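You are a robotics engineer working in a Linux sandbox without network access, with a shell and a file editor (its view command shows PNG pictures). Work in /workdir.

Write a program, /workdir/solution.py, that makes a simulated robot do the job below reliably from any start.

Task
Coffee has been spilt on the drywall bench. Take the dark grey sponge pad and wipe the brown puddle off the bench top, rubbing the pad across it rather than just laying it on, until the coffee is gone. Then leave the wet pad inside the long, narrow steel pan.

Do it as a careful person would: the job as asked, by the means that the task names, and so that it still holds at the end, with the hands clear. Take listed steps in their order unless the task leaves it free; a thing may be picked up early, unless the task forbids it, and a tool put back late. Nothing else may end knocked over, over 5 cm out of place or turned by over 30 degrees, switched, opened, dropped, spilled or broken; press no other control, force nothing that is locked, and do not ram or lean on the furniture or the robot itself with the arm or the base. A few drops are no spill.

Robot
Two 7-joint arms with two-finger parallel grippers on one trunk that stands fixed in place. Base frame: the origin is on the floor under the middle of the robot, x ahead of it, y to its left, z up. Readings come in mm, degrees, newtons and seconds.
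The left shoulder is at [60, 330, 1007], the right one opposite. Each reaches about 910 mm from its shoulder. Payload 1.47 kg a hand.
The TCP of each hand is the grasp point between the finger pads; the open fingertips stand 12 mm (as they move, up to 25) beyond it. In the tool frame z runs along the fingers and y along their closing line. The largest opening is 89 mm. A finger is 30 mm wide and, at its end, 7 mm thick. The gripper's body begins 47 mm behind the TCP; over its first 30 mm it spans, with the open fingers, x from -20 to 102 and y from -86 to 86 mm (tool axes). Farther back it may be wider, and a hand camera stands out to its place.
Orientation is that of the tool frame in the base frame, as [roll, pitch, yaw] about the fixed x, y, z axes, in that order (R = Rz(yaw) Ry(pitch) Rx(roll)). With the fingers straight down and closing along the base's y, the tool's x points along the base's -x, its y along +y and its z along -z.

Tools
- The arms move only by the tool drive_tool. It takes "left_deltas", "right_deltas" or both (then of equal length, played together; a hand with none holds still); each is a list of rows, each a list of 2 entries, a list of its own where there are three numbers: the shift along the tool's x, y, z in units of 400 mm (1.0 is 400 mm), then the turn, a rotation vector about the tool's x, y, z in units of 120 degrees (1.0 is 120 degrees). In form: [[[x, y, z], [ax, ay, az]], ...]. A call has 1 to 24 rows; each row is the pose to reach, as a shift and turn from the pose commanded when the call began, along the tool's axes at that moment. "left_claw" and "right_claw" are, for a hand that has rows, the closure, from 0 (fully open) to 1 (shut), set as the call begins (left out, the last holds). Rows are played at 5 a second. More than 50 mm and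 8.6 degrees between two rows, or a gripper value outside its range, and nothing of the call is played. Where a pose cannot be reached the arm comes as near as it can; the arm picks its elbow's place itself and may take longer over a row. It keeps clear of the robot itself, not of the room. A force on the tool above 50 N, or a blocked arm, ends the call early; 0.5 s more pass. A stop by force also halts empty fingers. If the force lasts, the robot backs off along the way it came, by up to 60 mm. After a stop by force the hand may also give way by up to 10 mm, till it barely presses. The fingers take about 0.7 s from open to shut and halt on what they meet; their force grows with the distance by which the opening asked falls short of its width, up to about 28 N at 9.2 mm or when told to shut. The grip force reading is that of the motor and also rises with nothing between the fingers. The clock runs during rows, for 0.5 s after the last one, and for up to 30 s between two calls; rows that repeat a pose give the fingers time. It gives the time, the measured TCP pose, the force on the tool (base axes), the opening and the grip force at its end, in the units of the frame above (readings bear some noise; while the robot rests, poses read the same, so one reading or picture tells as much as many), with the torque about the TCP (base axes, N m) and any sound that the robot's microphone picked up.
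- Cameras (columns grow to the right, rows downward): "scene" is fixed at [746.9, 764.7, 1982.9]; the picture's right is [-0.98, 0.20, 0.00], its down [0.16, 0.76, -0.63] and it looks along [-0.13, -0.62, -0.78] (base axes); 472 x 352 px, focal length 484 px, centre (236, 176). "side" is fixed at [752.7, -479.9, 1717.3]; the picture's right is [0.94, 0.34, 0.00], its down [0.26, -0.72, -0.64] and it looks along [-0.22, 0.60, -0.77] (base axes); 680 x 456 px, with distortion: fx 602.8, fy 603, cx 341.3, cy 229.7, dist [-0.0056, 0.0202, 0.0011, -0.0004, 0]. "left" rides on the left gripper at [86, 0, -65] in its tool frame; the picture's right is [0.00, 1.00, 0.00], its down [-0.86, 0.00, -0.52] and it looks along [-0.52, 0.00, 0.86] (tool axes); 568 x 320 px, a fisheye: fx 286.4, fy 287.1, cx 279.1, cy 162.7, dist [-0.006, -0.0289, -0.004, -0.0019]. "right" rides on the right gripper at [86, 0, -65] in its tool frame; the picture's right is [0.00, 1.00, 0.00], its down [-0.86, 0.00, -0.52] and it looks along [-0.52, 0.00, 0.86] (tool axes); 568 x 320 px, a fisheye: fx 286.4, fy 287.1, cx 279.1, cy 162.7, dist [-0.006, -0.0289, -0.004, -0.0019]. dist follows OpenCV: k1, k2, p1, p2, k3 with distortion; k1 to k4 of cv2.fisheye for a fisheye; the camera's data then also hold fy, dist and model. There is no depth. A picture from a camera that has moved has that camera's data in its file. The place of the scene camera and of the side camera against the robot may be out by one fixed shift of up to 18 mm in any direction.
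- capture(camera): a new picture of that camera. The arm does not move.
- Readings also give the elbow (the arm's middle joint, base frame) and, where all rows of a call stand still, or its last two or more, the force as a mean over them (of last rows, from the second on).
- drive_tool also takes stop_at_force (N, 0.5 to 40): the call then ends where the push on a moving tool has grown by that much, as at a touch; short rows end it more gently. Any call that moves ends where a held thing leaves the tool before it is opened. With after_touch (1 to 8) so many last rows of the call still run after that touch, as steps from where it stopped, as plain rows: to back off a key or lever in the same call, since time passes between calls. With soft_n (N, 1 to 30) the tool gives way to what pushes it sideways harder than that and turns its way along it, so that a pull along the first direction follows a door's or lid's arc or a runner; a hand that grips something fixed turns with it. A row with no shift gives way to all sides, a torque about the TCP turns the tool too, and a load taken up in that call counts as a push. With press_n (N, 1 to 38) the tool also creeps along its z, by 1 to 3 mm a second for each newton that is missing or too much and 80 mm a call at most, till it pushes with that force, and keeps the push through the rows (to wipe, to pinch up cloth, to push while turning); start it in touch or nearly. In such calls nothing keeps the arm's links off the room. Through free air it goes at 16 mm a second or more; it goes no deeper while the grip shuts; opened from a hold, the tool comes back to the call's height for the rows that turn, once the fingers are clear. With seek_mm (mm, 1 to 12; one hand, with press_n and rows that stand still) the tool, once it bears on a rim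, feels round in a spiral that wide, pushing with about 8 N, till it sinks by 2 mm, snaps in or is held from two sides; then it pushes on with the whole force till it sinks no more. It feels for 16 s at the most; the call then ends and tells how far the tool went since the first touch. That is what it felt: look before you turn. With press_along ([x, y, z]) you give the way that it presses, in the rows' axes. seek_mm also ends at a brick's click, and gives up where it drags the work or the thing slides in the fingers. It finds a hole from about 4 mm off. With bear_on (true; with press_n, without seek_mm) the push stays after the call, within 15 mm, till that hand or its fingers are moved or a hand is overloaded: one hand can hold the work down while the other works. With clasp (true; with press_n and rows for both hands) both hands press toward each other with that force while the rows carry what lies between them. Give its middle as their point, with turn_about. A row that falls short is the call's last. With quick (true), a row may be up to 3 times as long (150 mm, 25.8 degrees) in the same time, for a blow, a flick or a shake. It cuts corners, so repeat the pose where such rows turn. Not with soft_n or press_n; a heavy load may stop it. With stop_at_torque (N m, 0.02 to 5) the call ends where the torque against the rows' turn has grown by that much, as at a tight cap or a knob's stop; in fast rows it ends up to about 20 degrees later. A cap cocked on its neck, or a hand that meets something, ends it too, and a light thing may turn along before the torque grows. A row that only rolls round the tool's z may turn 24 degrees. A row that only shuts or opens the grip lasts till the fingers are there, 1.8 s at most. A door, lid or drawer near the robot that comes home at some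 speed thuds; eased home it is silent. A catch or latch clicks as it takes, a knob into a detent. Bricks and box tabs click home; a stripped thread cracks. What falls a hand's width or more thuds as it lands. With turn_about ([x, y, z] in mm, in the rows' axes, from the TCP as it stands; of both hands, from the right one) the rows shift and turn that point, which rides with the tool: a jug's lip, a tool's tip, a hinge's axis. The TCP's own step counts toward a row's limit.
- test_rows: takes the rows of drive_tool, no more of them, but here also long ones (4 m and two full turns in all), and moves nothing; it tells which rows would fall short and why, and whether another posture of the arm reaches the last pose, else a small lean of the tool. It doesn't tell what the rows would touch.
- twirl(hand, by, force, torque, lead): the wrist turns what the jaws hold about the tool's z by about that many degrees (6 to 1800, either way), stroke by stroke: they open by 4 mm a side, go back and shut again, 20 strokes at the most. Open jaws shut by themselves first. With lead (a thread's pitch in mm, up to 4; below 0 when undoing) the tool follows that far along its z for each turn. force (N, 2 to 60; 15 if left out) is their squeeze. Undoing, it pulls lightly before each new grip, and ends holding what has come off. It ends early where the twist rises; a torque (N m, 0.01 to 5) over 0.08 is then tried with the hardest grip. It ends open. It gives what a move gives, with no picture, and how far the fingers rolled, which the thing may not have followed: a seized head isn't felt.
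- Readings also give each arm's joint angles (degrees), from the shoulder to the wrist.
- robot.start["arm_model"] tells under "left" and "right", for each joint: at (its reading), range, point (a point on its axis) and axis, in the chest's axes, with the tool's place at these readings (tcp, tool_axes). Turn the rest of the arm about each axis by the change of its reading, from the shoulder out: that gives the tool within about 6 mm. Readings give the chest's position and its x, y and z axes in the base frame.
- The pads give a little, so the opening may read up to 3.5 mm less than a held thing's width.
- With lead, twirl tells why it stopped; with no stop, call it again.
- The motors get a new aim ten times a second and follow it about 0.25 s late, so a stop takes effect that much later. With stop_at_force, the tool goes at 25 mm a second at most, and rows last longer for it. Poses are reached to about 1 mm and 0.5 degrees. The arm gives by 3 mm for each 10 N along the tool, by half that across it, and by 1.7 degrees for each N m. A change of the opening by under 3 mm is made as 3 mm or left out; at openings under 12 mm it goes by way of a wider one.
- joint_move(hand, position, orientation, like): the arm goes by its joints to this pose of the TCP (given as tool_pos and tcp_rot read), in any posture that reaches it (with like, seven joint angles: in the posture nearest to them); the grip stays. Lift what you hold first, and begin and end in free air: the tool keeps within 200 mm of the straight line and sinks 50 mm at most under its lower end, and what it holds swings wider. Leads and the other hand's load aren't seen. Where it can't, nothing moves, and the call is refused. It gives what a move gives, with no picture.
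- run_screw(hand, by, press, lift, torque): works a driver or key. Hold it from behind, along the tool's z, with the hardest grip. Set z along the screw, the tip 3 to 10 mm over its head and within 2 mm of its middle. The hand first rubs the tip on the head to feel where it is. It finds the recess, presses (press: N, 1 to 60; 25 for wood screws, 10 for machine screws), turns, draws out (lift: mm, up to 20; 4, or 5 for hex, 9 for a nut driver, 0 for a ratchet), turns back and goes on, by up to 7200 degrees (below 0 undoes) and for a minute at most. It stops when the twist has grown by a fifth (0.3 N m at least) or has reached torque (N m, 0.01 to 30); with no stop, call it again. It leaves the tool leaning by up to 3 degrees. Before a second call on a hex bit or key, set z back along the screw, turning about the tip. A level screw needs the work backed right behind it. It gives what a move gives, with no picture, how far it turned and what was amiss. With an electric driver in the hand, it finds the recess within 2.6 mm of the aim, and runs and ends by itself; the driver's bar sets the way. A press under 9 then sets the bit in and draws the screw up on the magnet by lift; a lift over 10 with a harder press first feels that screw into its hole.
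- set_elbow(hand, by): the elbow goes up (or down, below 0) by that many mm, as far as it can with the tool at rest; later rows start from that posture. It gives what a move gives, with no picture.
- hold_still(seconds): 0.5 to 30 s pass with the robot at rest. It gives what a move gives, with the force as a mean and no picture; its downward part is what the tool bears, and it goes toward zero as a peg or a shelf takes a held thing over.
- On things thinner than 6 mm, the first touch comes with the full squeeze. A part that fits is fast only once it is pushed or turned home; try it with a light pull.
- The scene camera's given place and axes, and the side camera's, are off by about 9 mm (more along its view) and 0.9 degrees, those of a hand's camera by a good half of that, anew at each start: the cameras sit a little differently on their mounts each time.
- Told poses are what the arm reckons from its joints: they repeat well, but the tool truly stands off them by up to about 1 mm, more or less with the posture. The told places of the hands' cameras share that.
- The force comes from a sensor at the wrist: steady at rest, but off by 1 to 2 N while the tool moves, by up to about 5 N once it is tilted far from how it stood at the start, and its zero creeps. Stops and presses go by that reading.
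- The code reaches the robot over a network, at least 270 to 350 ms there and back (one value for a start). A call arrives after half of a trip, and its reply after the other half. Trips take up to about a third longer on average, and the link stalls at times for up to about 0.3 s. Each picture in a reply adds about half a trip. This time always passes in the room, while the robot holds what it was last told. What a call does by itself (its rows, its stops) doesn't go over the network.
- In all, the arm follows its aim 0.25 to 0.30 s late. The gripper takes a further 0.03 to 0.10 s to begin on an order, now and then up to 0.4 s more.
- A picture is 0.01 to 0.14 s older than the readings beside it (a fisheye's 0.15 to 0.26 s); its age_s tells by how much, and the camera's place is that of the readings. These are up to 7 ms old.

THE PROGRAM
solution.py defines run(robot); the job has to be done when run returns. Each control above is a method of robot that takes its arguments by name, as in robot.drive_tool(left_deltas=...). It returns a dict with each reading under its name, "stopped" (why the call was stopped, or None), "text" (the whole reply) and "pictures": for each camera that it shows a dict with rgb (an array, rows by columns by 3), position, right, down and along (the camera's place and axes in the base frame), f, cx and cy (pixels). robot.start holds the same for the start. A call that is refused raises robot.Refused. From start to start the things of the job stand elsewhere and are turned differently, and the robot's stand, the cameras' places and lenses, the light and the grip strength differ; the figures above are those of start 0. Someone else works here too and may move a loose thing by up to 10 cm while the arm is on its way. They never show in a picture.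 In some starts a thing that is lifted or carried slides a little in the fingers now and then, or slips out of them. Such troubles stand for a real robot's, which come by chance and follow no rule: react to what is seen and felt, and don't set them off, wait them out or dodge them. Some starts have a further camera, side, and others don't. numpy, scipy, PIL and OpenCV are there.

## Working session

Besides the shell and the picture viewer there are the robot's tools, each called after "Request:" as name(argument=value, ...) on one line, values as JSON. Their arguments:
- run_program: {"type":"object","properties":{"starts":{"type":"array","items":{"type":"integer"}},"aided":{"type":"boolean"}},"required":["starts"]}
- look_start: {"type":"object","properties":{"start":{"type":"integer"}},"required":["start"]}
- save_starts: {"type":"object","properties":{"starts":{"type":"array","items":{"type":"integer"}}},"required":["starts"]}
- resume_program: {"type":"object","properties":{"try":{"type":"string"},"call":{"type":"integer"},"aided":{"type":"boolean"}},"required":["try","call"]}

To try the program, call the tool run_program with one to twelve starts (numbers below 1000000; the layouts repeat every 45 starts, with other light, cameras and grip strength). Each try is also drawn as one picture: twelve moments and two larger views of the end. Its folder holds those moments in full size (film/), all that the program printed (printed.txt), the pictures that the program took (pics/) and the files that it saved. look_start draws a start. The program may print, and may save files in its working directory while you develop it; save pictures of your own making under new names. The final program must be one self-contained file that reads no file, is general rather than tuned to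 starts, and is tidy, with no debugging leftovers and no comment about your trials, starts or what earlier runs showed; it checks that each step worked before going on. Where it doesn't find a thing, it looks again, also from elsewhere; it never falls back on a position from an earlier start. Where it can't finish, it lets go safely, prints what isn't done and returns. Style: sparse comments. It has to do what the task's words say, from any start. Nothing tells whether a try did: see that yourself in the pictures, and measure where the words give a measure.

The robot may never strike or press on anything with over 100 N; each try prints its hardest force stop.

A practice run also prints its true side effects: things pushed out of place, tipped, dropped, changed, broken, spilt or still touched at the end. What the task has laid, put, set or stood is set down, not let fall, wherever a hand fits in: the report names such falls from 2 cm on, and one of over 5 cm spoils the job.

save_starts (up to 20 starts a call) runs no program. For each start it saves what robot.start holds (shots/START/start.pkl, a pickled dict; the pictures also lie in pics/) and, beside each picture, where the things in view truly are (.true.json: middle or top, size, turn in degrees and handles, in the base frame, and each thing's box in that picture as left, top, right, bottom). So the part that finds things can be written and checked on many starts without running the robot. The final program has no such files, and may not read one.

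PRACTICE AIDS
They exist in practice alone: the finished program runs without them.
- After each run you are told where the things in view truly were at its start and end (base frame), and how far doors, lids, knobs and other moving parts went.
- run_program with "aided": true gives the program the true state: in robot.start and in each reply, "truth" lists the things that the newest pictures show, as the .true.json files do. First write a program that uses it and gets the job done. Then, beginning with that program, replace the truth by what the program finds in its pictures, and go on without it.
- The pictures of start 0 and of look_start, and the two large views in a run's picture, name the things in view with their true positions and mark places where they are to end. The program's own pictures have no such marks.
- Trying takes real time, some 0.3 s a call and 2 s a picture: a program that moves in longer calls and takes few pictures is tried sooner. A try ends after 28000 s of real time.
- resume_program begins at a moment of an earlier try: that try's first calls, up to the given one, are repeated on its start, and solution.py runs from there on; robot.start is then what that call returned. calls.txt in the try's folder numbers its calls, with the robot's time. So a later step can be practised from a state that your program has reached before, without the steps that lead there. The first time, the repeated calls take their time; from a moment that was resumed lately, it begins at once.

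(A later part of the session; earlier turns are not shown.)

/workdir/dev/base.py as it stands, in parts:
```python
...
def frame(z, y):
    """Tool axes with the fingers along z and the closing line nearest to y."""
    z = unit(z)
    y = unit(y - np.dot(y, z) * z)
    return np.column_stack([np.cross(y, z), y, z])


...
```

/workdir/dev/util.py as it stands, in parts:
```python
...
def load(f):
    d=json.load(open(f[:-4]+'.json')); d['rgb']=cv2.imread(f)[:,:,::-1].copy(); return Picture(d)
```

```bash
cd /workdir; ls runs/009_start14/pics | head -20; mkdir -p src; cat > src/a_base.py <<'E'
"""Wipe the coffee off the bench with the sponge, then set the sponge down in the steel pan.

One hand takes the sponge by its width and wipes. That grip is too wide for the pan, so the
other hand takes the sponge over by its thickness and stands it on the pan's floor.
Lengths are in mm; a pose is a pair of a position and a matrix whose columns are the axes.
"""
from itertools import product

import cv2
import numpy as np
from scipy import ndimage
from scipy.optimize import least_squares, minimize
from scipy.spatial.transform import Rotation

HANDS = ("right", "left")
INWARD = {"right": 1, "left": -1}
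OTHER = {"right": "left", "left": "right"}
UP = np.array([0.0, 0.0, 1.0])
OPEN = 88.9
BENCH = 900.0
SPONGE = np.array([100.0, 68.0, 26.0])
PAN_RIM = np.array([154.0, 51.5, BENCH + 78])  # half length, half width, height
PAN_FLOOR = np.array([136.0, 33.5, BENCH + 4])


class Trouble(Exception):
    pass


def unit(v):
    return np.asarray(v, float) / np.linalg.norm(v)


def spin(v):
    return cv2.Rodrigues(np.radians(np.asarray(v, float)))[0]


def turn_of(R):
    return np.degrees(Rotation.from_matrix(R).as_rotvec())


def heading(yaw):
    return np.array([np.cos(np.radians(yaw)), np.sin(np.radians(yaw)), 0.0])


def yaw_of(v):
    return np.degrees(np.arctan2(v[1], v[0]))


def downward(yaw, pitch=0.0, roll=0.0):
    """Tool axes with x along yaw; pitch swings the fingers toward x, roll toward y."""
    return spin(yaw * UP) @ np.diag([1.0, -1.0, -1.0]) @ spin([0, pitch, 0]) @ spin([-roll, 0, 0])


def placed(points, pose):
    return points @ pose[1].T + pose[0]


def joined(outer, inner):
    return placed(inner[0], outer), outer[1] @ inner[1]


def inverse(pose):
    return -pose[0] @ pose[1], pose[1].T


def shifted(pose, by):
    return pose[0] + by, pose[1]


def lattice(*axes):
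    return np.stack(np.meshgrid(*axes, indexing="ij"), -1).reshape(-1, len(axes)).astype(float)


def box(size, n=2):
    return lattice(*[np.linspace(-s / 2, s / 2, n) for s in size])


def fingertip(width):
    """How far the fingertips stand beyond the TCP at this opening."""
    return np.sqrt(55 ** 2 - (35.5 - (OPEN - width) / 2) ** 2) - 30


def hand_points(width):
    """Points on the outside of the gripper and its camera, in the tool frame."""
    tip, back = fingertip(width), np.linspace(0, 64, 9)
    outer = width / 2 + np.interp(back, [0, 8, 16, 36, 64], [7, 8, 12, 12, 36])
    fingers = [(x, s * y, tip - b) for b, y in zip(back, outer) for x in (-15, 15) for s in (-1, 1)]
    knuckles = lattice([-20, 0, 20], (width / 2 + 42) * np.array([-1, -0.5, 0.5, 1]), [-50, -77])
    body = lattice([-40, 0, 40], [-52, 0, 52], [-75, -130, -190, -250])
    camera = lattice([70, 86, 102], [-20, 0, 20], [-47, -80])
    block = lattice([-80], [-22, 22], [-80, -130])
    return np.vstack([fingers, knuckles, body, camera, block])
E
cat > src/b_arm.py <<'E'


class Arm:
    """One arm: its readings, its reach and smooth moves of its tool."""

    def __init__(self, robot, name, readings):
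        self.robot, self.name, self.readings = robot, name, readings
        self.inward = INWARD[name]
        self.shoulder = np.array(readings["chest position"]) + [60, -330 * self.inward, 0]
        self.aim = self.pose
        self.lost = False

    @property
    def pose(self):
        turn = Rotation.from_euler("xyz", self.readings[self.name + "_tcp_rot"], degrees=True)
        return np.array(self.readings[self.name + "_tool_pos"], float), turn.as_matrix()

    @property
    def width(self):
        return self.readings[self.name + "_width"]

    @property
    def squeeze(self):
        return self.readings[self.name + "_grasp_force"]

    @property
    def force(self):
        return np.array(self.readings[self.name + "_wrist_force"], float)

    def spare(self, pose):
        """How much farther the arm could stretch at this pose."""
        fingers = pose[1][:, 2]
        v = pose[0] - 247 * fingers - self.shoulder
        along = v @ fingers
        across = np.sqrt(np.maximum((v * v).sum(-1) - along ** 2, 0))
        return 648 - np.hypot(along, across - 76)

    def within_reach(self, pose, spare=6):
        back = unit((self.shoulder - pose[0]) * [1, 1, 0])
        for _ in range(40):
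            lack = spare - self.spare(pose)
            if lack < 0.3:
                break
            pose = shifted(pose, lack * back)
        return pose

    def swing(self, R):
        """Axes as a lean from the vertical and a yaw, counted the way the wrist can turn."""
        axis = np.cross(-UP, R[:, 2])
        lean = np.degrees(np.arccos(np.clip(-R[2, 2], -1, 1))) * axis / max(np.linalg.norm(axis), 1e-9)
        yaw = self.inward * yaw_of(spin(-lean) @ R[:, 0])
        return np.r_[lean[:2], self.inward * ((yaw + 165) % 360 - 165)]

    def can_turn_to(self, pose):
        outward = yaw_of(pose[0] - self.shoulder)
        yaw = self.inward * self.swing(pose[1])[2]
        return abs(yaw) < 162 and -160 < yaw - self.inward * outward + 12 < 160

    def path(self, goals, step, turn):
        poses, (p, R) = [], self.aim
        for goal in goals:
            a, b = self.swing(R), self.swing(goal[1])
            angle = np.linalg.norm((b - a)[:2]) + abs(b[2] - a[2])
            n = int(max(np.linalg.norm(goal[0] - p) / step, angle / turn)) + 1
            for t in np.arange(1, n + 1) / n:
                s = a + t * (b - a)
                poses.append(self.within_reach((p + t * (goal[0] - p), spin([s[0], s[1], 0]) @ downward(s[2])), 3))
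            p, R = goal
        return poses

    def play(self, poses, **options):
        """Drives through the poses; tells whether the last one was reached."""
        for first in range(0, len(poses), 24):
            part = poses[first:first + 24]
            steps = [joined(inverse(self.aim), pose) for pose in part]
            rows = [[(p / 400).tolist(), (turn_of(R) / 120).tolist()] for p, R in steps]
            reply = self.robot.drive_tool(**{self.name + "_deltas": rows}, **options)
            self.readings.update(reply)
            self.lost |= "held thing" in (reply["stopped"] or "")
            p, R = joined(inverse(self.pose), part[-1])
            arrived = not reply["stopped"] and np.linalg.norm(p) < 7 and np.linalg.norm(turn_of(R)) < 4
            self.aim = part[-1] if arrived else self.pose
            log(self.name, np.round(self.pose[0]), np.round(self.swing(self.pose[1])), "F", self.force, "w", self.width, "g", self.squeeze, "t", reply["time"], reply["stopped"] or "", "" if arrived else [l for l in reply["text"].split("\n") if not l.startswith(("time", "left_", "right_", "chest"))])  # DEV
            if not arrived:
                return False
        return True

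    def move(self, *goals, step=35, turn=8, **options):
        return self.play(self.path(goals, step, turn), **options)

    def grip(self, width):
        self.play([self.aim] * 4, **{self.name + "_claw": float(np.clip(1 - width / OPEN, 0, 1))})

    def travel(self, goal, height=BENCH + 170):
        """Goes to the goal over the top of everything on the bench."""
        for _ in range(3):
            ends = [self.within_reach(shifted(pose, max(height - pose[0][2], 0) * UP)) for pose in (self.aim, goal)]
            if self.move(*ends, goal):
                return True
        return False
E
cat > src/c_plan.py <<'E'


def pan_walls(points, pan):
    """Signed distances beyond the pan's ends and sides, and the height over its rim."""
    local = placed(points, inverse(pan))
    z = points[..., 2]
    share = np.clip((z - PAN_FLOOR[2]) / (PAN_RIM[2] - PAN_FLOOR[2]), 0, 1)[..., None]
    half = PAN_FLOOR[:2] + share * (PAN_RIM[:2] - PAN_FLOOR[:2])
    return np.abs(local[..., :2]) - half, z - PAN_RIM[2]


def room_outside(points, pan):
    beyond, above = pan_walls(points, pan)
    return np.hypot(np.linalg.norm(np.maximum(beyond, 0), axis=-1), np.maximum(above, 0)).min(-1)


def room_inside(points, pan):
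    beyond, above = pan_walls(points, pan)
    inside = -beyond.max(-1) - 5
    return np.where(above > 0, np.hypot(above, np.maximum(inside, 0)), inside).min(-1)


def resting(R, points, height):
    """The height of the TCP at which the lowest of the points is at the given height."""
    return height - (points @ R[2]).min()


def is_flat(sponge):
    return abs(sponge[1][2, 2]) > 0.7


def plan_grasp(arm, sponge, room):
    """A pose that straddles the sponge near one end, or None."""
    flat = is_flat(sponge)
    yaw, best = yaw_of(sponge[1][:, 0]), (np.inf, None)
    opened, closed = hand_points(OPEN), hand_points(50 if flat else 18)
    for flip, pitch, roll in product((0, 180), (0, -6, 6, -12, 12, -18, 18), (0, -3, 3, -6, 6)):
        R = downward(yaw + flip, pitch, roll)
        p = sponge[0] - (17 if flat else 0) * heading(yaw + flip)
        p[2] = resting(R, closed, BENCH + (5 if flat else 44))
        p -= (p[2] - BENCH - (17 if flat else 56)) * R[:, 2] * [1, 1, 0]
        if arm.spare((p + 20 * UP, R)) < 4 or not arm.can_turn_to((p, R)):
            continue
        free = room(placed(opened, (p, R)))
        cost = abs(pitch) + 3 * abs(roll) + 3 * max(20 - free, 0) + abs(arm.swing(R)[2] - 40 * arm.inward) / 30
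        if free > 4 and cost < best[0]:
            best = cost, (p, R)
    return best[1]


def plan_pull(arm, sponge, room):
    """A pose with the fingertips just behind the sponge, and the shift that draws it nearer."""
    outward = yaw_of(sponge[0] - arm.shoulder)
    faces = yaw_of(sponge[1][:, 0]) + 90 * np.arange(4)
    faces = (faces - outward + 180) % 360 - 180 + outward
    points, best = hand_points(36), (np.inf, None)
    for yaw, pitch in product(faces[np.abs(faces - outward) < 50], (30, 36, 42, 48, 54, 60)):
        R, away = downward(yaw, pitch), heading(yaw)
        depth = (placed(box(SPONGE), sponge) @ away).max() - sponge[0] @ away
        low = points[np.argmin(points @ R[2])] @ R.T * [1, 1, 0]
        low = (low @ away) * away
        p = sponge[0] + (depth + 14) * away - low
        p[2] = resting(R, points, BENCH + 7)
        if arm.spare((p + 30 * UP, R)) < 4:
            continue
        for length in (100, 85, 70, 55, 40):
            pull = -length * away
            swept = np.vstack([placed(points, (p + t * pull, R)) for t in (0, 0.5, 1)] + [placed(box(SPONGE, 4), shifted(sponge, pull + 14 * away))])
            cost = pitch + 2 * max(20 - room(swept), 0) + abs(yaw - outward) / 3 + abs(length - np.clip(np.linalg.norm(sponge[0] - arm.shoulder) - 700, 55, 100))
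            if room(swept) > 4 and cost < best[0]:
                best = cost, ((p, R), pull)
    return best[1]


def plan_set_down(arm, held, pan):
    """The poses over the pan and on its floor for a sponge held by its thickness, or None."""
    sponge = placed(box(SPONGE, 5), held)
    shut, parted = np.vstack([hand_points(20), sponge]), hand_points(36)
    spots = placed(lattice(np.linspace(-72, 72, 9), [-12, -6, 0, 6, 12], [0]), pan)
    along, across = np.abs(placed(spots, inverse(pan)))[:, :2].T
    yaw, best = yaw_of(pan[1][:, 0]), (np.inf, None)
    tilts = sorted(product(range(-30, 31, 6), range(-36, 37, 4)), key=lambda t: abs(t[0]) + abs(t[1]))
    for (pitch, roll), flip in product(tilts, (0, 180)):
        if abs(pitch) + abs(roll) >= best[0]:
            break
        R = downward(yaw + flip, pitch, roll)
        foot = sponge[np.argsort(sponge @ R[2])[:25]].mean(0) @ R.T
        p = spots - foot
        p[:, 2] = resting(R, sponge, PAN_FLOOR[2])
        reached = arm.spare((p, R)) > 10
        if not reached.any() or not arm.can_turn_to((p[reached][0], R)):
            continue
        for lean in (0, 0.5, 1):
            lift = (PAN_RIM[2] - PAN_FLOOR[2] + 12) * (UP + lean * R[:, 2] * [1, 1, 0] / R[2, 2])
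            free = np.min([room_inside((p + t * lift)[:, None] + points @ R.T, pan)
                           for points, ts in ((shut, (0.1, 0.4, 0.7)), (parted, (0, 0.2))) for t in ts], 0)
            cost = abs(pitch) + abs(roll) + 4 * np.maximum(12 - free, 0) + along / 25 + across / 6 + lean
            cost[~reached | (arm.spare((p + lift, R)) < 6) | (free < -2)] = np.inf
            i = np.argmin(cost)
            if cost[i] < best[0]:
                best = cost[i], ((p[i] + lift, R), (p[i], R))
                log("    plan", pitch, roll, flip, lean, "free", round(free[i], 1), "along", along[i], across[i], level=1)  # DEV
    return best[1]
E
cat > /tmp/tp.py <<'E'
import json,glob,pickle,time
LAST=[None]
def log(*a,level=0): LAST[0]=a
for f in ('a_base','b_arm','c_plan'): exec(open(f'/workdir/src/{f}.py').read())
np.set_printoptions(precision=0,suppress=True,linewidth=200)
s=pickle.load(open('/workdir/shots/0/start.pkl','rb'))
arms={h:Arm(None,h,s) for h in HANDS}
held=(np.array([-32.,0,33]),np.array([[1.,0,0],[0,0,-1],[0,1,0]]))
for st in range(30):
    T={}
    for f in glob.glob(f'/workdir/shots/{st}/pics/*.true.json'):
        for t in json.load(open(f))['things']: T[t['name']]=t
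    p=T['mud pan']; pan=(np.array(p['centre'][:2]+[0]),spin(p['yaw']*UP))
    sp=(np.array(T['sanding sponge']['centre']),spin(-92*UP))
    room=lambda P: room_outside(P,pan)
    t0=time.time()
    g=plan_grasp(arms['right'],sp,room)
    pl=None if g else plan_pull(arms['right'],sp,room)
    t1=time.time()
    LAST[0]=None
    d=plan_set_down(arms['left'],held,pan); L=LAST[0]
    t2=time.time()
    print(st,sp[0][:2],'grasp',None if g is None else (g[0],arms['right'].swing(g[1])),'pull',None if pl is None else (pl[0][0],arms['right'].swing(pl[0][1]),pl[1]),'| pan',p['centre'][:2],p['yaw'],L and L[1:],'R' if plan_set_down(arms['right'],held,pan) else '',round(t1-t0,2),round(t2-t1,2))
E
python3 /tmp/tp.py
```

```text
000_left.json
000_left.png
000_right.json
000_right.png
000_scene.json
000_scene.png
000_side.json
000_side.png
004_right.json
004_right.png
008_right.json
008_right.png
010_right.json
010_right.png
013_right.json
013_right.png
019_right.json
019_right.png
022_right.json
022_right.png
0 [ 766. -100.] grasp (array([ 764., -120.,  933.]), array([12., -6., 87.])) pull None | pan [757.0, 119.0] 153.0 (0, 0, 0, 0, 'free', np.float64(12.8), 'along', np.float64(54.0), np.float64(0.0)) R 0.0 0.01
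1 [ 766. -150.] grasp (array([ 764., -169.,  932.]), array([ 6., -6., 88.])) pull None | pan [754.0, 181.0] -71.0 (0, 4, 180, 0.5, 'free', np.float64(11.1), 'along', np.float64(71.99999999999997), np.float64(5.999999999999886)) R 0.0 0.25
2 [ 816. -100.] grasp None pull (array([ 859., -101.,  935.]), array([ -1., -42.,  -2.]), array([-100.,    3.,   -0.])) | pan [781.0, 184.0] 103.0 (0, 12, 0, 1, 'free', np.float64(9.0), 'along', np.float64(17.999999999999975), np.float64(12.000000000000114))  0.01 0.61
3 [ 766. -150.] grasp (array([ 764., -169.,  932.]), array([ 6., -6., 88.])) pull None | pan [593.0, -17.0] -170.0 (0, 0, 180, 0, 'free', np.float64(12.8), 'along', np.float64(36.0), np.float64(0.0)) R 0.0 0.01
4 [ 816. -200.] grasp None pull (array([ 865., -202.,  936.]), array([ -1., -30.,  -2.]), array([-70.,   2.,  -0.])) | pan [831.0, 110.0] 119.0 (-6, 12, 0, 1, 'free', np.float64(9.0), 'along', np.float64(72.00000000000006), np.float64(12.0))  0.01 0.71
5 [ 766. -200.] grasp (array([ 764., -217.,  931.]), array([-0., -6., 88.])) pull None | pan [760.0, 90.0] 91.0 (0, 12, 0, 1, 'free', np.float64(9.0), 'along', np.float64(36.0), np.float64(12.0)) R 0.0 0.6
6 [ 766. -100.] grasp (array([ 764., -120.,  933.]), array([12., -6., 87.])) pull None | pan [754.0, 126.0] -101.0 (0, 12, 180, 1, 'free', np.float64(9.0), 'along', np.float64(0.0), np.float64(12.0)) R 0.0 0.5
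7 [ 766. -150.] grasp (array([ 764., -169.,  932.]), array([ 6., -6., 88.])) pull None | pan [586.0, 20.0] 24.0 (0, 0, 0, 0, 'free', np.float64(12.8), 'along', np.float64(0.0), np.float64(0.0)) R 0.0 0.01
8 [ 816. -150.] grasp None pull (array([ 862., -152.,  935.]), array([ -1., -36.,  -2.]), array([-85.,   3.,  -0.])) | pan [531.0, 0.0] -86.0 (0, 0, 0, 0, 'free', np.float64(12.8), 'along', np.float64(0.0), np.float64(0.0)) R 0.01 0.01
9 [ 766. -150.] grasp (array([ 764., -169.,  932.]), array([ 6., -6., 88.])) pull None | pan [690.0, 68.0] -165.0 (6, 0, 180, 0, 'free', np.float64(14.4), 'along', np.float64(54.000000000000114), np.float64(1.4210854715202004e-14)) R 0.0 0.09
10 [ 766. -150.] grasp (array([ 764., -169.,  932.]), array([ 6., -6., 88.])) pull None | pan [729.0, 270.0] 86.0 (6, -8, 180, 0, 'free', np.float64(11.8), 'along', np.float64(5.684341886080802e-14), np.float64(6.0))  0.0 0.31
11 [ 766. -150.] grasp (array([ 764., -169.,  932.]), array([ 6., -6., 88.])) pull None | pan [736.0, 181.0] -98.0 (6, -8, 0, 1, 'free', np.float64(11.8), 'along', np.float64(0.0), np.float64(6.0)) R 0.0 0.27
12 [ 766. -150.] grasp (array([ 764., -169.,  932.]), array([ 6., -6., 88.])) pull None | pan [743.0, 121.0] -81.0 (-6, 4, 180, 1, 'free', np.float64(11.6), 'along', np.float64(54.000000000000014), np.float64(6.0)) R 0.0 0.25
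13 [ 766. -150.] grasp (array([ 764., -169.,  932.]), array([ 6., -6., 88.])) pull None | pan [770.0, 242.0] 111.0 (-6, 4, 0, 0.5, 'free', np.float64(11.6), 'along', np.float64(54.00000000000003), np.float64(6.0))  0.0 0.26
14 [ 816. -100.] grasp None pull (array([ 859., -101.,  935.]), array([ -1., -42.,  -2.]), array([-100.,    3.,   -0.])) | pan [850.0, 209.0] -85.0 (30, -20, 0, 1, 'free', np.float64(9.7), 'along', np.float64(36.00000000000003), np.float64(5.999999999999886))  0.01 1.4
15 [ 766. -100.] grasp (array([ 764., -120.,  933.]), array([12., -6., 87.])) pull None | pan [830.0, 147.0] -98.0 (24, -24, 0, 1, 'free', np.float64(8.8), 'along', np.float64(5.684341886080802e-14), np.float64(11.999999999999886))  0.0 1.38
16 [ 766. -100.] grasp (array([ 764., -120.,  933.]), array([12., -6., 87.])) pull None | pan [709.0, 109.0] -13.0 (6, 0, 0, 0.5, 'free', np.float64(14.4), 'along', np.float64(36.0), np.float64(5.684341886080802e-14)) R 0.0 0.05
17 [ 766. -200.] grasp (array([ 764., -217.,  931.]), array([-0., -6., 88.])) pull None | pan [631.0, 2.0] -14.0 (0, 0, 0, 0, 'free', np.float64(12.8), 'along', np.float64(54.0), np.float64(0.0)) R 0.0 0.01
18 [ 766. -100.] grasp (array([ 764., -120.,  933.]), array([12., -6., 87.])) pull None | pan [808.0, 118.0] -96.0 (12, -20, 0, 1, 'free', np.float64(8.4), 'along', np.float64(18.0), np.float64(12.0)) R 0.0 1.26
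19 [ 766. -100.] grasp (array([ 764., -120.,  933.]), array([12., -6., 87.])) pull None | pan [718.0, 194.0] 100.0 (0, 0, 0, 0, 'free', np.float64(12.8), 'along', np.float64(54.000000000000014), np.float64(0.0)) R 0.0 0.03
20 [ 766. -200.] grasp (array([ 764., -217.,  931.]), array([-0., -6., 88.])) pull None | pan [677.0, 17.0] 11.0 (6, 0, 0, 1, 'free', np.float64(14.4), 'along', np.float64(54.0), np.float64(0.0)) R 0.0 0.07
21 [ 766. -150.] grasp (array([ 764., -169.,  932.]), array([ 6., -6., 88.])) pull None | pan [734.0, -2.0] -164.0 (12, 8, 180, 1, 'free', np.float64(13.3), 'along', np.float64(71.99999999999989), np.float64(6.000000000000028)) R 0.0 0.21
22 [ 766. -200.] grasp (array([ 764., -217.,  931.]), array([-0., -6., 88.])) pull None | pan [678.0, -24.0] 2.0 (12, 0, 0, 0, 'free', np.float64(15.9), 'along', np.float64(72.0), np.float64(0.0)) R 0.0 0.14
23 [ 766. -200.] grasp (array([ 764., -217.,  931.]), array([-0., -6., 88.])) pull None | pan [733.0, 106.0] 105.0 (0, 4, 0, 1, 'free', np.float64(11.6), 'along', np.float64(54.00000000000001), np.float64(6.0)) R 0.0 0.13
24 [ 816. -150.] grasp None pull (array([ 862., -152.,  935.]), array([ -1., -36.,  -2.]), array([-55.,   2.,  -0.])) | pan [660.0, 38.0] 143.0 (0, 0, 0, 0, 'free', np.float64(12.8), 'along', np.float64(0.0), np.float64(0.0)) R 0.01 0.01
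25 [ 766. -150.] grasp (array([ 764., -169.,  932.]), array([ 6., -6., 88.])) pull None | pan [689.0, 201.0] 88.0 (0, 0, 0, 0, 'free', np.float64(12.8), 'along', np.float64(0.0), np.float64(0.0)) R 0.0 0.01
26 [ 766. -150.] grasp (array([ 764., -172.,  933.]), array([18., -4., 88.])) pull None | pan [616.0, 17.0] 167.0 (0, 0, 180, 0, 'free', np.float64(12.8), 'along', np.float64(36.0), np.float64(2.842170943040401e-14)) R 0.0 0.01
27 [ 766. -150.] grasp (array([ 764., -172.,  933.]), array([18., -4., 88.])) pull None | pan [751.0, 106.0] 71.0 (6, 12, 0, 1, 'free', np.float64(7.7), 'along', np.float64(0.0), np.float64(6.0)) R 0.0 1.03
28 [ 816. -200.] grasp None pull (array([ 865., -202.,  936.]), array([ -1., -30.,  -2.]), array([-70.,   2.,  -0.])) | pan [813.0, 6.0] -174.0 (30, 0, 180, 1, 'free', np.float64(17.6), 'along', np.float64(72.0), np.float64(1.4210854715202004e-14)) R 0.01 0.04
29 [ 816. -150.] grasp None pull (array([ 862., -152.,  935.]), array([ -1., -36.,  -2.]), array([-85.,   3.,  -0.])) | pan [856.0, 276.0] -115.0 (30, 16, 180, 1, 'free', np.float64(12.0), 'along', np.float64(54.0), np.float64(6.0))  0.01 1.13
```

```bash
cd /workdir; cat >> src/c_plan.py <<'E'


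def plan_wipe(arm, held, level, coffee, room):
    """Tool poses that rub the sponge, with the axes `level` turned about the vertical, over the coffee."""
    points = np.vstack([placed(hand_points(50), inverse(held)), box(SPONGE, 4)])
    height = BENCH + np.abs(level[2]) @ SPONGE / 2
    best = np.inf, None
    for turn in sorted(range(-180, 180, 15), key=abs):
        axes = spin(turn * UP) @ level
        long = heading(yaw_of(axes[:, 0]))
        across = np.cross(UP, long)
        spread = coffee @ np.column_stack([long, across])[:2]
        middle, half = (spread.max(0) + spread.min(0)) / 2, np.ptp(spread, axis=0) / 2
        for over, shift in product((36, 20, 4), product((0, -15, 15, -30, 30), (0, -20, 20))):
            cost = abs(turn) / 6 + (36 - over) + np.abs(shift).sum()
            if cost >= best[0]:
                continue
            lane, stroke = max(half[0] - 36 + over / 2, over / 4), half[1] + over
            centre = (middle[0] + shift[0]) * long + (middle[1] + shift[1]) * across + height * UP
            spots = centre + lattice([-lane, lane], [-stroke, 0, stroke]) @ [long, across]
            tool = joined((spots, axes), inverse(held))
            if arm.spare(tool).min() < 8 or not arm.can_turn_to((tool[0][0], tool[1])):
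                continue
            free = room((spots[:, None] + points @ axes.T).reshape(-1, 3))
            cost += 3 * max(18 - free, 0)
            if free > 4 and cost < best[0]:
                short = max(half[1], 15) / stroke
                course = [(0, short), (0, -short), (0, short), (0, -1), (1, 1), (1, -1), (-1, 1), (-1, -1), (0, 1), (0, -1), (0, 0)]
                best = cost, [joined((centre + a * lane * long + b * stroke * across, axes), inverse(held)) for a, b in course]
    return best[1]
E
cat > src/z_dev.py <<'E'


import pickle as _pickle
_count = [0]


def log(*a, level=0):
    if not level:
        np.set_printoptions(precision=1, suppress=True, linewidth=250)
        print(*a)


def keep(camera, reply, extra=None):
    _count[0] += 1
    d = {k: v for k, v in reply.items() if k not in ("pictures", "text", "arm_model")}
    d["picture"] = reply["pictures"][camera]
    d["camera"] = camera
    d["extra"] = extra
    _pickle.dump(d, open("cap_%03d_%s.pkl" % (_count[0], camera), "wb"))
    for t in reply.get("truth") or []:
        if "sponge" in t["name"]:
            log("      true sponge", t["centre"], t["corners"], t["top_z"])
        if "pan" in t["name"]:
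            log("      true pan", t["centre"], t["yaw"])
E
cat > dev/e7.py <<'E'


class Job:
    def __init__(self, robot):
        self.robot = robot
        self.readings = dict(robot.start)
        self.arms = {h: Arm(robot, h, self.readings) for h in HANDS}
        self.truth = {t["name"]: t for t in robot.start["truth"]}
        for c in robot.start["pictures"]:
            keep(c, robot.start, "start")

    def look(self, camera, tag):
        r = self.robot.capture(camera=camera)
        self.readings.update(r)
        self.truth.update({t["name"]: t for t in r["truth"]})
        log("   look", camera, tag)
        keep(camera, r, tag)

    @property
    def sponge(self):
        t = self.truth["sanding sponge"]
        c = np.array(t["corners"])
        a, b = c[1] - c[0] + c[2] - c[3], c[3] - c[0] + c[2] - c[1]
        long = a if np.linalg.norm(a) > np.linalg.norm(b) else b
        return np.array(t["centre"]), spin(yaw_of(long) * UP)

    @property
    def pan(self):
        t = self.truth["mud pan"]
        return np.array(t["centre"][:2] + [0]), spin(t["yaw"] * UP)

    def room(self, points):
        return room_outside(points, self.pan)

    def watch(self, arm):
        arm.travel((np.array([560.0, -250.0 * arm.inward, 1230]), downward(0, 38)))

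    def run(self):
        R, L = self.arms["right"], self.arms["left"]
        puddle = self.sponge[0][:2] + [-165, -50]
        coffee = puddle + lattice([-45, 0, 45], [-39, 0, 39])
        for a in (R, L):
            self.watch(a)
        for c in ("right", "left", "scene"):
            self.look(c, "survey")
        for _ in range(6):
            sponge = self.sponge
            grasp = plan_grasp(R, sponge, self.room)
            if grasp is None:
                behind, pull = plan_pull(R, sponge, self.room)
                over = shifted(behind, 30 * UP)
                R.grip(36)
                R.travel(R.within_reach(shifted(behind, 70 * UP + 0.5 * pull)))
                self.look("right", "pull")
                if np.linalg.norm(self.sponge[0] - sponge[0]) > 5:
                    continue
                R.move(over, step=25)
                self.look("right", "pull2")
                if np.linalg.norm(self.sponge[0] - sponge[0]) > 5:
                    continue
                R.move(behind, step=10, stop_at_force=6)
                R.move(shifted(behind, pull), step=10)
                self.look("right", "pulled")
                R.move(shifted(behind, pull * 0.9), shifted(behind, pull * 0.9 + 50 * UP), step=20)
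                self.look("right", "pulled2")
                continue
            R.grip(OPEN)
            R.travel(R.within_reach(shifted(grasp, 80 * UP)))
            self.look("right", "hover")
            if np.linalg.norm(self.sponge[0] - sponge[0]) > 5:
                continue
            R.move(shifted(grasp, 22 * UP), step=20)
            self.look("right", "near")
            if np.linalg.norm(self.sponge[0] - sponge[0]) > 5:
                continue
            R.move(grasp, step=10, stop_at_force=6)
            R.grip(50)
            break
        held = joined(inverse(grasp), sponge)
        if held[1][0, 0] < 0:
            held = held[0], held[1] @ spin(180 * UP)
        held = held[0], held[1] @ spin([180, 0, 0])
        log("held", held)
        level = grasp[1] @ held[1]
        self.look("right", "gripped")
        R.move(shifted(grasp, 20 * UP), R.within_reach(shifted(grasp, 70 * UP)), step=20)
        self.look("right", "lifted")
        course = plan_wipe(R, held, level, coffee, self.room)
        R.travel(shifted(course[0], 60 * UP), BENCH + 110)
        self.look("right", "prewipe")
        R.move(shifted(course[0], 12 * UP), step=25)
        R.move(course[0], step=5)
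        R.move(shifted(course[0], -2 * UP), step=5)
        for part in (course[1:4], course[4:8], course[8:]):
            R.move(*[shifted(p, -2 * UP) for p in part], step=13)
        R.move(shifted(R.aim, 25 * UP), step=12)
        R.move(shifted(R.aim, 90 * UP))
        self.look("right", "wiped")
        self.look("left", "wiped")
        self.look("scene", "wiped")
        shown = np.array([540.0, -10, 1100]), downward(0, 0, -45 * R.inward)
        R.travel(joined(shown, inverse(held)))
        log("shown", shown)
        take = joined(shown, (np.array([32.0, -33 * R.inward, 0]), spin([-90 * R.inward, 0, 0])))
        L.grip(60)
        L.travel(shifted(take, -75 * take[1][:, 2]))
        self.look("right", "shown")
        self.look("left", "shown")
        L.move(take, step=15, stop_at_force=8)
        self.look("left", "around")
        L.grip(18)
        self.look("left", "taken")
        R.grip(82)
        R.move(shifted(R.aim, -70 * R.aim[1][:, 2]), step=15)
        self.look("left", "given")
        self.look("right", "given")
        self.look("scene", "given")
        held = joined(inverse(take), shown)
        self.watch(R)
        for _ in range(4):
            pan = self.pan
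            over, down = plan_set_down(L, held, pan)
            L.travel(L.within_reach(shifted(over, 60 * UP)))
            self.look("left", "panhover")
            self.look("right", "panhover")
            if np.linalg.norm(self.pan[0] - pan[0]) > 5:
                continue
            L.move(over, step=20)
            self.look("left", "panover")
            self.look("right", "panover")
            if np.linalg.norm(self.pan[0] - pan[0]) > 5:
                continue
            log("down", down[0])
            L.move(shifted(down, (down[0] - over[0]) * 0.12), step=10, stop_at_force=3)
            self.look("left", "down")
            self.look("right", "down")
            if np.linalg.norm(self.pan[0] - pan[0]) > 5:
                L.move(over, step=20)
                continue
            L.grip(36)
            L.move(over, step=12)
            self.look("left", "released")
            break
        L.move(L.within_reach(shifted(over, 90 * UP)))
        self.look("left", "above")
        self.watch(L)
        for c in ("right", "left", "scene"):
            self.look(c, "end")


def run(robot):
    Job(robot).run()
E
cat src/a_base.py src/b_arm.py src/c_plan.py src/z_dev.py dev/e7.py > solution.py; python3 -c "import ast;ast.parse(open('solution.py').read())"
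```

```text
(no output)
```

Request:
run_program(starts=[0,14], aided=true)

```text
start 0: the program ran to its end; ended at 128 s after 69 calls; force stops 0; side effects: none; picture: runs/010_start0/film.png
truly, at the start (base frame, mm): sanding sponge middle [766.0, -100.0, 913.0]; mud pan middle [757.0, 119.0, 939.0], turned 153.0 degrees; rubber float middle [546.0, 300.0, 937.0], turned 5.0 degrees; dust mask middle [566.0, -369.0, 932.0], turned -90.0 degrees
truly, at the end (base frame, mm): sanding sponge middle [705.0, 143.0, 938.0]; mud pan middle [757.0, 119.0, 939.0], turned 153.0 degrees; rubber float middle [546.0, 300.0, 937.0], turned 5.0 degrees; dust mask middle [566.0, -369.0, 932.0], turned -90.0 degrees; joint compound tub middle [566.0, 520.0, 970.0], turned -90.0 degrees
true sponge [707.0, 145.0, 1018.0] [[669.0, 177.0, 1023.0], [658.0, 156.0, 997.0], [743.0, 112.0, 995.0], [755.0, 133.0, 1035.0]] 1053.0
      true pan [757.0, 119.0, 939.0] 153.0
down [680.4 158.  971. ]
left [680. 158. 973.] [  0.   0. 153.] F [-0.4  0.6  2.4] w 19.1 g 4.9 t 111.5 stopped in row 10 (left hand): the force on the tool changed by as much as was asked; the commanded pose now lies on the row's line, as far along as the tool got ["left joints allow a turn about the tool's z of: [350.0, -20.0]", "stopped in row 10 (left hand): the force on the tool changed by as much as was asked; the commanded pose now lies on the row's line, as far along as the tool got"]
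   look left down
      true sponge [706.0, 144.0, 937.0] [[669.0, 176.0, 940.0], [658.0, 155.0, 915.0], [744.0, 111.0, 916.0], [755.0, 132.0, 956.0]] 972.0
      true pan [757.0, 119.0, 939.0] 153.0
   look right down
      true sponge [706.0, 144.0, 937.0] [[669.0, 176.0, 940.0], [658.0, 155.0, 915.0], [744.0, 111.0, 916.0], [755.0, 132.0, 956.0]] 972.0
      true pan [757.0, 119.0, 939.0] 153.0
left [680. 158. 972.] [ -0.   0. 153.] F [-0.1  0.4  0.1] w 36.4 g 0.0 t 114.2  
left [ 681.  158. 1056.] [  0.   0. 153.] F [-0.1  0.1  0.1] w 36.4 g 0.1 t 116.6  
   look left released
      true sponge [705.0, 143.0, 938.0] [[668.0, 175.0, 919.0], [657.0, 155.0, 916.0], [743.0, 110.0, 916.0], [753.0, 130.0, 919.0]] 972.0
      true pan [757.0, 119.0, 939.0] 153.0
left [ 627.  172. 1146.] [ -0.  -0. 153.] F [ 0.2  0.3 -0.4] w 36.4 g 0.1 t 118.7  
   look left above
      true sponge [705.0, 143.0, 938.0] [[668.0, 175.0, 919.0], [657.0, 155.0, 916.0], [743.0, 110.0, 916.0], [753.0, 130.0, 919.0]] 972.0
      true pan [757.0, 119.0, 939.0] 153.0
left [ 562.  248. 1225.] [ -0. -36.   6.] F [-0.3 -0.1  0.2] w 36.4 g 0.0 t 124.8  
left [ 559.  250. 1228.] [ -0. -38.  -0.] F [-0.4  0.   0. ] w 36.4 g 0.0 t 126.1  
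   look right end
      true sponge [705.0, 143.0, 938.0] [[668.0, 175.0, 919.0], [657.0, 155.0, 916.0], [743.0, 110.0, 916.0], [753.0, 130.0, 919.0]] 972.0
      true pan [757.0, 119.0, 939.0] 153.0
   look left end
      true sponge [705.0, 143.0, 938.0] [[668.0, 175.0, 919.0], [657.0, 155.0, 916.0], [743.0, 110.0, 916.0], [753.0, 130.0, 919.0]] 972.0
      true pan [757.0, 119.0, 939.0] 153.0
   look scene end
      true sponge [705.0, 143.0, 938.0] [[668.0, 175.0, 919.0], [657.0, 155.0, 916.0], [743.0, 110.0, 916.0], [753.0, 130.0, 919.0]] 972.0
      true pan [757.0, 119.0, 939.0] 153.0

start 14: the program ran to its end; ended at 150 s after 77 calls; force stops 0; side effects: none; picture: runs/010_start14/film.png
truly, at the start (base frame, mm): sanding sponge middle [816.0, -100.0, 913.0]; mud pan middle [850.0, 209.0, 939.0], turned -85.0 degrees; rubber float middle [596.0, 300.0, 937.0], turned 5.0 degrees
truly, at the end (base frame, mm): sanding sponge middle [855.0, 194.0, 938.0]; mud pan middle [850.0, 209.0, 939.0], turned -85.0 degrees; rubber float middle [596.0, 300.0, 937.0], turned 5.0 degrees; dust mask middle [585.0, -400.0, 932.0], turned -90.0 degrees; joint compound tub middle [616.0, 520.0, 970.0], turned -90.0 degrees
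 [[793.0, 330.0, 1108.0], [773.0, 325.0, 1101.0], [801.0, 214.0, 1101.0], [821.0, 219.0, 1108.0]] 1158.0
      true pan [850.0, 209.0, 939.0] -85.0
left [ 797.  260. 1089.] [-27. -24. -79.] F [-0.8  1.  -0.2] w 19.2 g 5.6 t 129.4  
   look left panover
      true sponge [811.0, 271.0, 1044.0] [[806.0, 329.0, 1047.0], [787.0, 324.0, 1040.0], [815.0, 213.0, 1041.0], [835.0, 218.0, 1048.0]] 1098.0
      true pan [850.0, 209.0, 939.0] -85.0
   look right panover
      true sponge [811.0, 271.0, 1044.0] [[806.0, 329.0, 1048.0], [787.0, 324.0, 1040.0], [815.0, 213.0, 1041.0], [835.0, 219.0, 1048.0]] 1098.0
      true pan [850.0, 209.0, 939.0] -85.0
down [ 837.8  214.2 1003.4]
left [842. 209. 993.] [-27. -24. -79.] F [-0.8  0.7  0.4] w 19.2 g 4.8 t 136.0  
   look left down
      true sponge [855.0, 221.0, 950.0] [[855.0, 275.0, 950.0], [832.0, 274.0, 950.0], [854.0, 168.0, 954.0], [880.0, 168.0, 950.0]] 1002.0
      true pan [850.0, 209.0, 939.0] -85.0
   look right down
      true sponge [855.0, 221.0, 950.0] [[855.0, 275.0, 950.0], [832.0, 274.0, 950.0], [854.0, 168.0, 954.0], [880.0, 168.0, 950.0]] 1002.0
      true pan [850.0, 209.0, 939.0] -85.0
left [842. 209. 993.] [-27. -24. -79.] F [-0.9  0.8 -0.3] w 36.4 g 0.1 t 139.0  
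left [ 798.  261. 1089.] [-27. -23. -79.] F [-0.5  0.8 -0.9] w 36.4 g 0.1 t 141.9  
   look left released
      true sponge [855.0, 194.0, 938.0] [[839.0, 243.0, 964.0], [831.0, 148.0, 964.0], [871.0, 145.0, 912.0], [879.0, 240.0, 912.0]] 972.0
      true pan [850.0, 209.0, 939.0] -85.0
left [ 765.  264. 1179.] [-27. -24. -79.] F [-0.6  1.  -0.2] w 36.4 g 0.0 t 144.1  
   look left above
      true sponge [855.0, 194.0, 938.0] [[839.0, 243.0, 964.0], [831.0, 148.0, 964.0], [871.0, 145.0, 912.0], [879.0, 240.0, 912.0]] 972.0
      true pan [850.0, 209.0, 939.0] -85.0
left [ 560.  250. 1230.] [  0. -38.  -0.] F [-0.6  0.5 -0.1] w 36.4 g 0.0 t 148.7  
   look right end
      true sponge [855.0, 194.0, 938.0] [[839.0, 243.0, 964.0], [831.0, 148.0, 964.0], [871.0, 145.0, 912.0], [879.0, 240.0, 912.0]] 972.0
      true pan [850.0, 209.0, 939.0] -85.0
   look left end
      true sponge [855.0, 194.0, 938.0] [[839.0, 243.0, 964.0], [831.0, 148.0, 964.0], [871.0, 145.0, 912.0], [879.0, 240.0, 912.0]] 972.0
      true pan [850.0, 209.0, 939.0] -85.0
   look scene end
      true sponge [855.0, 194.0, 938.0] [[839.0, 243.0, 964.0], [831.0, 148.0, 964.0], [871.0, 145.0, 912.0], [879.0, 240.0, 912.0]] 972.0
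      true pan [850.0, 209.0, 939.0] -85.0
```

```bash
cd /workdir; grep -v "true pan" runs/010_start14/printed.txt | cut -c1-200 | head -95
```

```text
      true sponge [816.0, -100.0, 913.0] [[786.0, -50.0, 912.0], [782.0, -147.0, 915.0], [846.0, -150.0, 915.0], [850.0, -53.0, 915.0]] 926.0
      true sponge [816.0, -100.0, 913.0] [[786.0, -50.0, 912.0], [782.0, -147.0, 915.0], [846.0, -150.0, 915.0], [850.0, -53.0, 915.0]] 926.0
      true sponge [816.0, -100.0, 913.0] [[786.0, -50.0, 912.0], [782.0, -147.0, 915.0], [846.0, -150.0, 915.0], [850.0, -53.0, 915.0]] 926.0
      true sponge [816.0, -100.0, 913.0] [[786.0, -50.0, 912.0], [782.0, -147.0, 915.0], [846.0, -150.0, 915.0], [850.0, -53.0, 915.0]] 926.0
right [ 523. -236. 1234.] [ -0. -31.  32.] F [-0.1  0.4 -0.1] w 88.9 g 0.2 t 5.5  
right [ 560. -250. 1230.] [  0. -38.  -0.] F [-0.1 -0.1 -0.1] w 88.9 g 0.1 t 7.6  
left [ 524.  232. 1229.] [  0. -31. -32.] F [-0.4  0.7  0.3] w 88.9 g 0.1 t 13.3  
left [ 560.  250. 1230.] [ -0. -38.   0.] F [-0.7  0.8  0.3] w 88.9 g 0.2 t 15.4  
   look right survey
      true sponge [816.0, -100.0, 913.0] [[786.0, -50.0, 912.0], [782.0, -147.0, 915.0], [846.0, -150.0, 915.0], [850.0, -53.0, 915.0]] 926.0
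   look left survey
      true sponge [816.0, -100.0, 913.0] [[786.0, -50.0, 912.0], [782.0, -147.0, 915.0], [846.0, -150.0, 915.0], [850.0, -53.0, 915.0]] 926.0
   look scene survey
      true sponge [816.0, -100.0, 913.0] [[786.0, -50.0, 912.0], [782.0, -147.0, 915.0], [846.0, -150.0, 915.0], [850.0, -53.0, 915.0]] 926.0
right [ 560. -250. 1230.] [ -0. -38.   0.] F [-0.2  0.3 -0.2] w 36.0 g 0.1 t 19.2  
right [ 809. -101. 1004.] [ -2. -42.  -3.] F [-0.4 -0.5 -0.8] w 36.0 g 0.0 t 22.8  
   look right pull
      true sponge [816.0, -100.0, 913.0] [[786.0, -50.0, 912.0], [782.0, -147.0, 915.0], [846.0, -150.0, 915.0], [850.0, -53.0, 915.0]] 926.0
right [ 858. -102.  965.] [ -2. -42.  -3.] F [ 0.2  0.2 -0.4] w 36.0 g 0.1 t 25.5  
   look right pull2
      true sponge [816.0, -100.0, 913.0] [[786.0, -50.0, 912.0], [782.0, -147.0, 915.0], [846.0, -150.0, 915.0], [850.0, -53.0, 915.0]] 926.0
right [ 858. -102.  935.] [ -2. -42.  -3.] F [-0.1  0.2  0. ] w 36.0 g 0.0 t 28.2  
right [759. -98. 935.] [ -2. -42.  -3.] F [0.3 0.4 0.7] w 36.0 g 0.1 t 32.0  
   look right pulled
      true sponge [718.0, -96.0, 913.0] [[689.0, -47.0, 912.0], [684.0, -143.0, 915.0], [748.0, -146.0, 915.0], [753.0, -50.0, 915.0]] 926.0
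right [769. -98. 984.] [ -2. -42.  -3.] F [-0.2  0.5 -0.1] w 36.0 g 0.0 t 34.4  
   look right pulled2
      true sponge [717.0, -96.0, 913.0] [[687.0, -47.0, 912.0], [682.0, -143.0, 915.0], [746.0, -146.0, 915.0], [751.0, -50.0, 915.0]] 926.0
right [769. -98. 984.] [ -2. -42.  -3.] F [-0.2  0.5 -0.3] w 88.5 g 0.1 t 37.5  
right [ 694. -120. 1007.] [-0.  0. 87.] F [ 0.1  0.  -0.5] w 88.5 g 0.1 t 42.9  
   look right hover
      true sponge [717.0, -96.0, 913.0] [[687.0, -47.0, 912.0], [682.0, -143.0, 915.0], [746.0, -146.0, 915.0], [751.0, -50.0, 915.0]] 926.0
right [ 716. -113.  949.] [-0.  0. 87.] F [-0.2  0.2 -0.4] w 88.5 g 0.0 t 45.2  
   look right near
      true sponge [717.0, -96.0, 913.0] [[687.0, -47.0, 912.0], [682.0, -143.0, 915.0], [746.0, -146.0, 915.0], [751.0, -50.0, 915.0]] 926.0
right [ 716. -113.  927.] [-0. -0. 87.] F [ 0.3 -0.1  0.2] w 88.5 g 0.0 t 47.5  
right [ 716. -113.  929.] [-0. -0. 87.] F [0.2 0.3 2.4] w 51.4 g 5.6 t 49.6  
held (array([17. ,  0. , 14.6]), array([[ 1.,  0.,  0.],
       [-0.,  1.,  0.],
       [ 0., -0.,  1.]]))
   look right gripped
      true sponge [717.0, -96.0, 913.0] [[687.0, -47.0, 912.0], [685.0, -142.0, 914.0], [745.0, -144.0, 914.0], [752.0, -50.0, 915.0]] 926.0
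right [ 698. -119.  997.] [-0. -0. 87.] F [-0.2  0.3 -0.2] w 51.1 g 5.2 t 52.1  
   look right lifted
      true sponge [699.0, -102.0, 977.0] [[669.0, -53.0, 975.0], [666.0, -147.0, 969.0], [728.0, -150.0, 969.0], [734.0, -56.0, 979.0]] 991.0
right [ 598. -117.  987.] [-0. -0. 42.] F [-0.4  0.4 -0.1] w 51.1 g 4.9 t 55.2  
   look right prewipe
      true sponge [611.0, -106.0, 968.0] [[625.0, -50.0, 966.0], [556.0, -114.0, 959.0], [598.0, -161.0, 959.0], [669.0, -98.0, 969.0]] 982.0
right [ 599. -118.  939.] [-0.  0. 42.] F [-0.2  0.4  0.1] w 51.1 g 4.5 t 57.0  
right [ 599. -118.  929.] [-0. -0. 42.] F [-0.5 -0.1  2.9] w 51.4 g 5.7 t 58.4  
right [ 600. -117.  928.] [-0. -0. 42.] F [-0.6 -0.5  3.7] w 51.4 g 6.5 t 59.5  
right [ 632. -153.  927.] [ 0. -0. 42.] F [-1.6  1.7  3.4] w 51.4 g 6.0 t 65.2  
right [ 701. -230.  927.] [ 0. -0. 42.] F [-1.8  1.4  2.9] w 51.4 g 5.6 t 67.6  
right [ 681. -146.  927.] [ 0. -0. 42.] F [-1.7  1.7  3. ] w 51.4 g 5.5 t 73.3  
right [ 559. -135.  926.] [ 0.  0. 42.] F [-1.3  2.   3.5] w 51.4 g 5.8 t 78.9  
right [ 669. -258.  926.] [ 0.  0. 42.] F [-1.6  1.2  3.2] w 51.4 g 5.5 t 82.5  
right [ 649. -173.  926.] [ 0.  0. 42.] F [-1.8  2.6  3.5] w 51.4 g 5.8 t 88.2  
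right [ 638. -163.  927.] [-0. -0. 42.] F [ 1.3 -0.8  3.2] w 51.4 g 5.8 t 92.0  
right [ 638. -162.  950.] [ 0.  0. 42.] F [-0.4  0.2 -0.6] w 51.1 g 5.4 t 93.4  
right [ 638. -161. 1040.] [ 0. -0. 42.] F [-0.6  0.2 -0.1] w 51.1 g 5.3 t 95.0  
   look right wiped
      true sponge [651.0, -150.0, 1021.0] [[665.0, -94.0, 1018.0], [596.0, -158.0, 1012.0], [637.0, -204.0, 1024.0], [709.0, -142.0, 1022.0]] 1035.0
   look left wiped
      true sponge [651.0, -150.0, 1021.0] [[665.0, -94.0, 1018.0], [596.0, -158.0, 1012.0], [637.0, -204.0, 1023.0], [709.0, -142.0, 1022.0]] 1035.0
   look scene wiped
      true sponge [651.0, -150.0, 1021.0] [[665.0, -94.0, 1018.0], [596.0, -158.0, 1012.0], [637.0, -204.0, 1024.0], [709.0, -142.0, 1022.0]] 1035.0
right [ 523.  -20. 1110.] [45.  0.  0.] F [-0.6  0.1 -0.3] w 51.1 g 5.1 t 100.1  
shown (array([ 540.,  -10., 1100.]), array([[ 1. ,  0. ,  0. ],
       [ 0. , -0.7,  0.7],
       [ 0. , -0.7, -0.7]]))
left [ 560.  250. 1230.] [ -0. -38.  -0.] F [-0.9  0.5  0.1] w 59.8 g 0.0 t 102.2  
left [ 572.   67. 1177.] [-45.  -0.   0.] F [-0.5  0.6 -1.1] w 59.8 g 0.0 t 105.1  
   look right shown
      true sponge [541.0, -7.0, 1096.0] [[588.0, 23.0, 1110.0], [495.0, 21.0, 1112.0], [494.0, -35.0, 1084.0], [588.0, -37.0, 1080.0]] 1126.0
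   look left shown
      true sponge [541.0, -7.0, 1096.0] [[588.0, 23.0, 1110.0], [495.0, 21.0, 1112.0], [494.0, -35.0, 1084.0], [588.0, -37.0, 1080.0]] 1126.0
left [ 571.   13. 1123.] [-45.  -0.  -0.] F [-0.6  0.4 -1.1] w 59.8 g 0.0 t 110.1  
   look left around
      true sponge [541.0, -7.0, 1096.0] [[588.0, 23.0, 1110.0], [495.0, 21.0, 1112.0], [494.0, -35.0, 1084.0], [588.0, -37.0, 1080.0]] 1126.0
left [ 572.   14. 1123.] [-45.  -0.   0.] F [ 0.   1.1 -0.9] w 19.2 g 5.0 t 112.7  
   look left taken
      true sponge [541.0, -9.0, 1097.0] [[495.0, 21.0, 1112.0], [494.0, -36.0, 1084.0], [587.0, -41.0, 1082.0], [588.0, 18.0, 1114.0]] 1128.0
right [ 523.  -21. 1110.] [45.  0.  0.] F [-0.6 -0.1 -0.3] w 82.2 g 0.0 t 115.3  
right [ 523.  -70. 1160.] [45.  0.  0.] F [-0.6  0.5  0. ] w 82.2 g 0.0 t 117.2  
   look left given
      true sponge [541.0, -11.0, 1095.0] [[588.0, 18.0, 1114.0], [493.0, 19.0, 1108.0], [495.0, -39.0, 1076.0], [590.0, -40.0, 1082.0]] 1128.0
   look right given
      true sponge [541.0, -11.0, 1095.0] [[588.0, 18.0, 1114.0], [493.0, 19.0, 1108.0], [495.0, -39.0, 1076.0], [590.0, -40.0, 1082.0]] 1128.0
   look scene given
      true sponge [541.0, -11.0, 1095.0] [[588.0, 18.0, 1114.0], [493.0, 19.0, 1108.0], [495.0, -39.0, 1076.0], [590.0, -40.0, 1082.0]] 1128.0
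right [ 559. -250. 1229.] [ -0. -38.  -0.] F [-0.4  0.5  0.4] w 82.2 g 0.0 t 121.6  
left [ 783.  262. 1150.] [-27. -23. -79.] F [-0.5  1.1 -0.7] w 19.2 g 5.3 t 126.8  
   look left panhover
      true sponge [797.0, 272.0, 1105.0] [[793.0, 330.0, 1108.0], [773.0, 325.0, 1101.0], [801.0, 214.0, 1101.0], [821.0, 219.0, 1108.0]] 1158.0
   look right panhover
```

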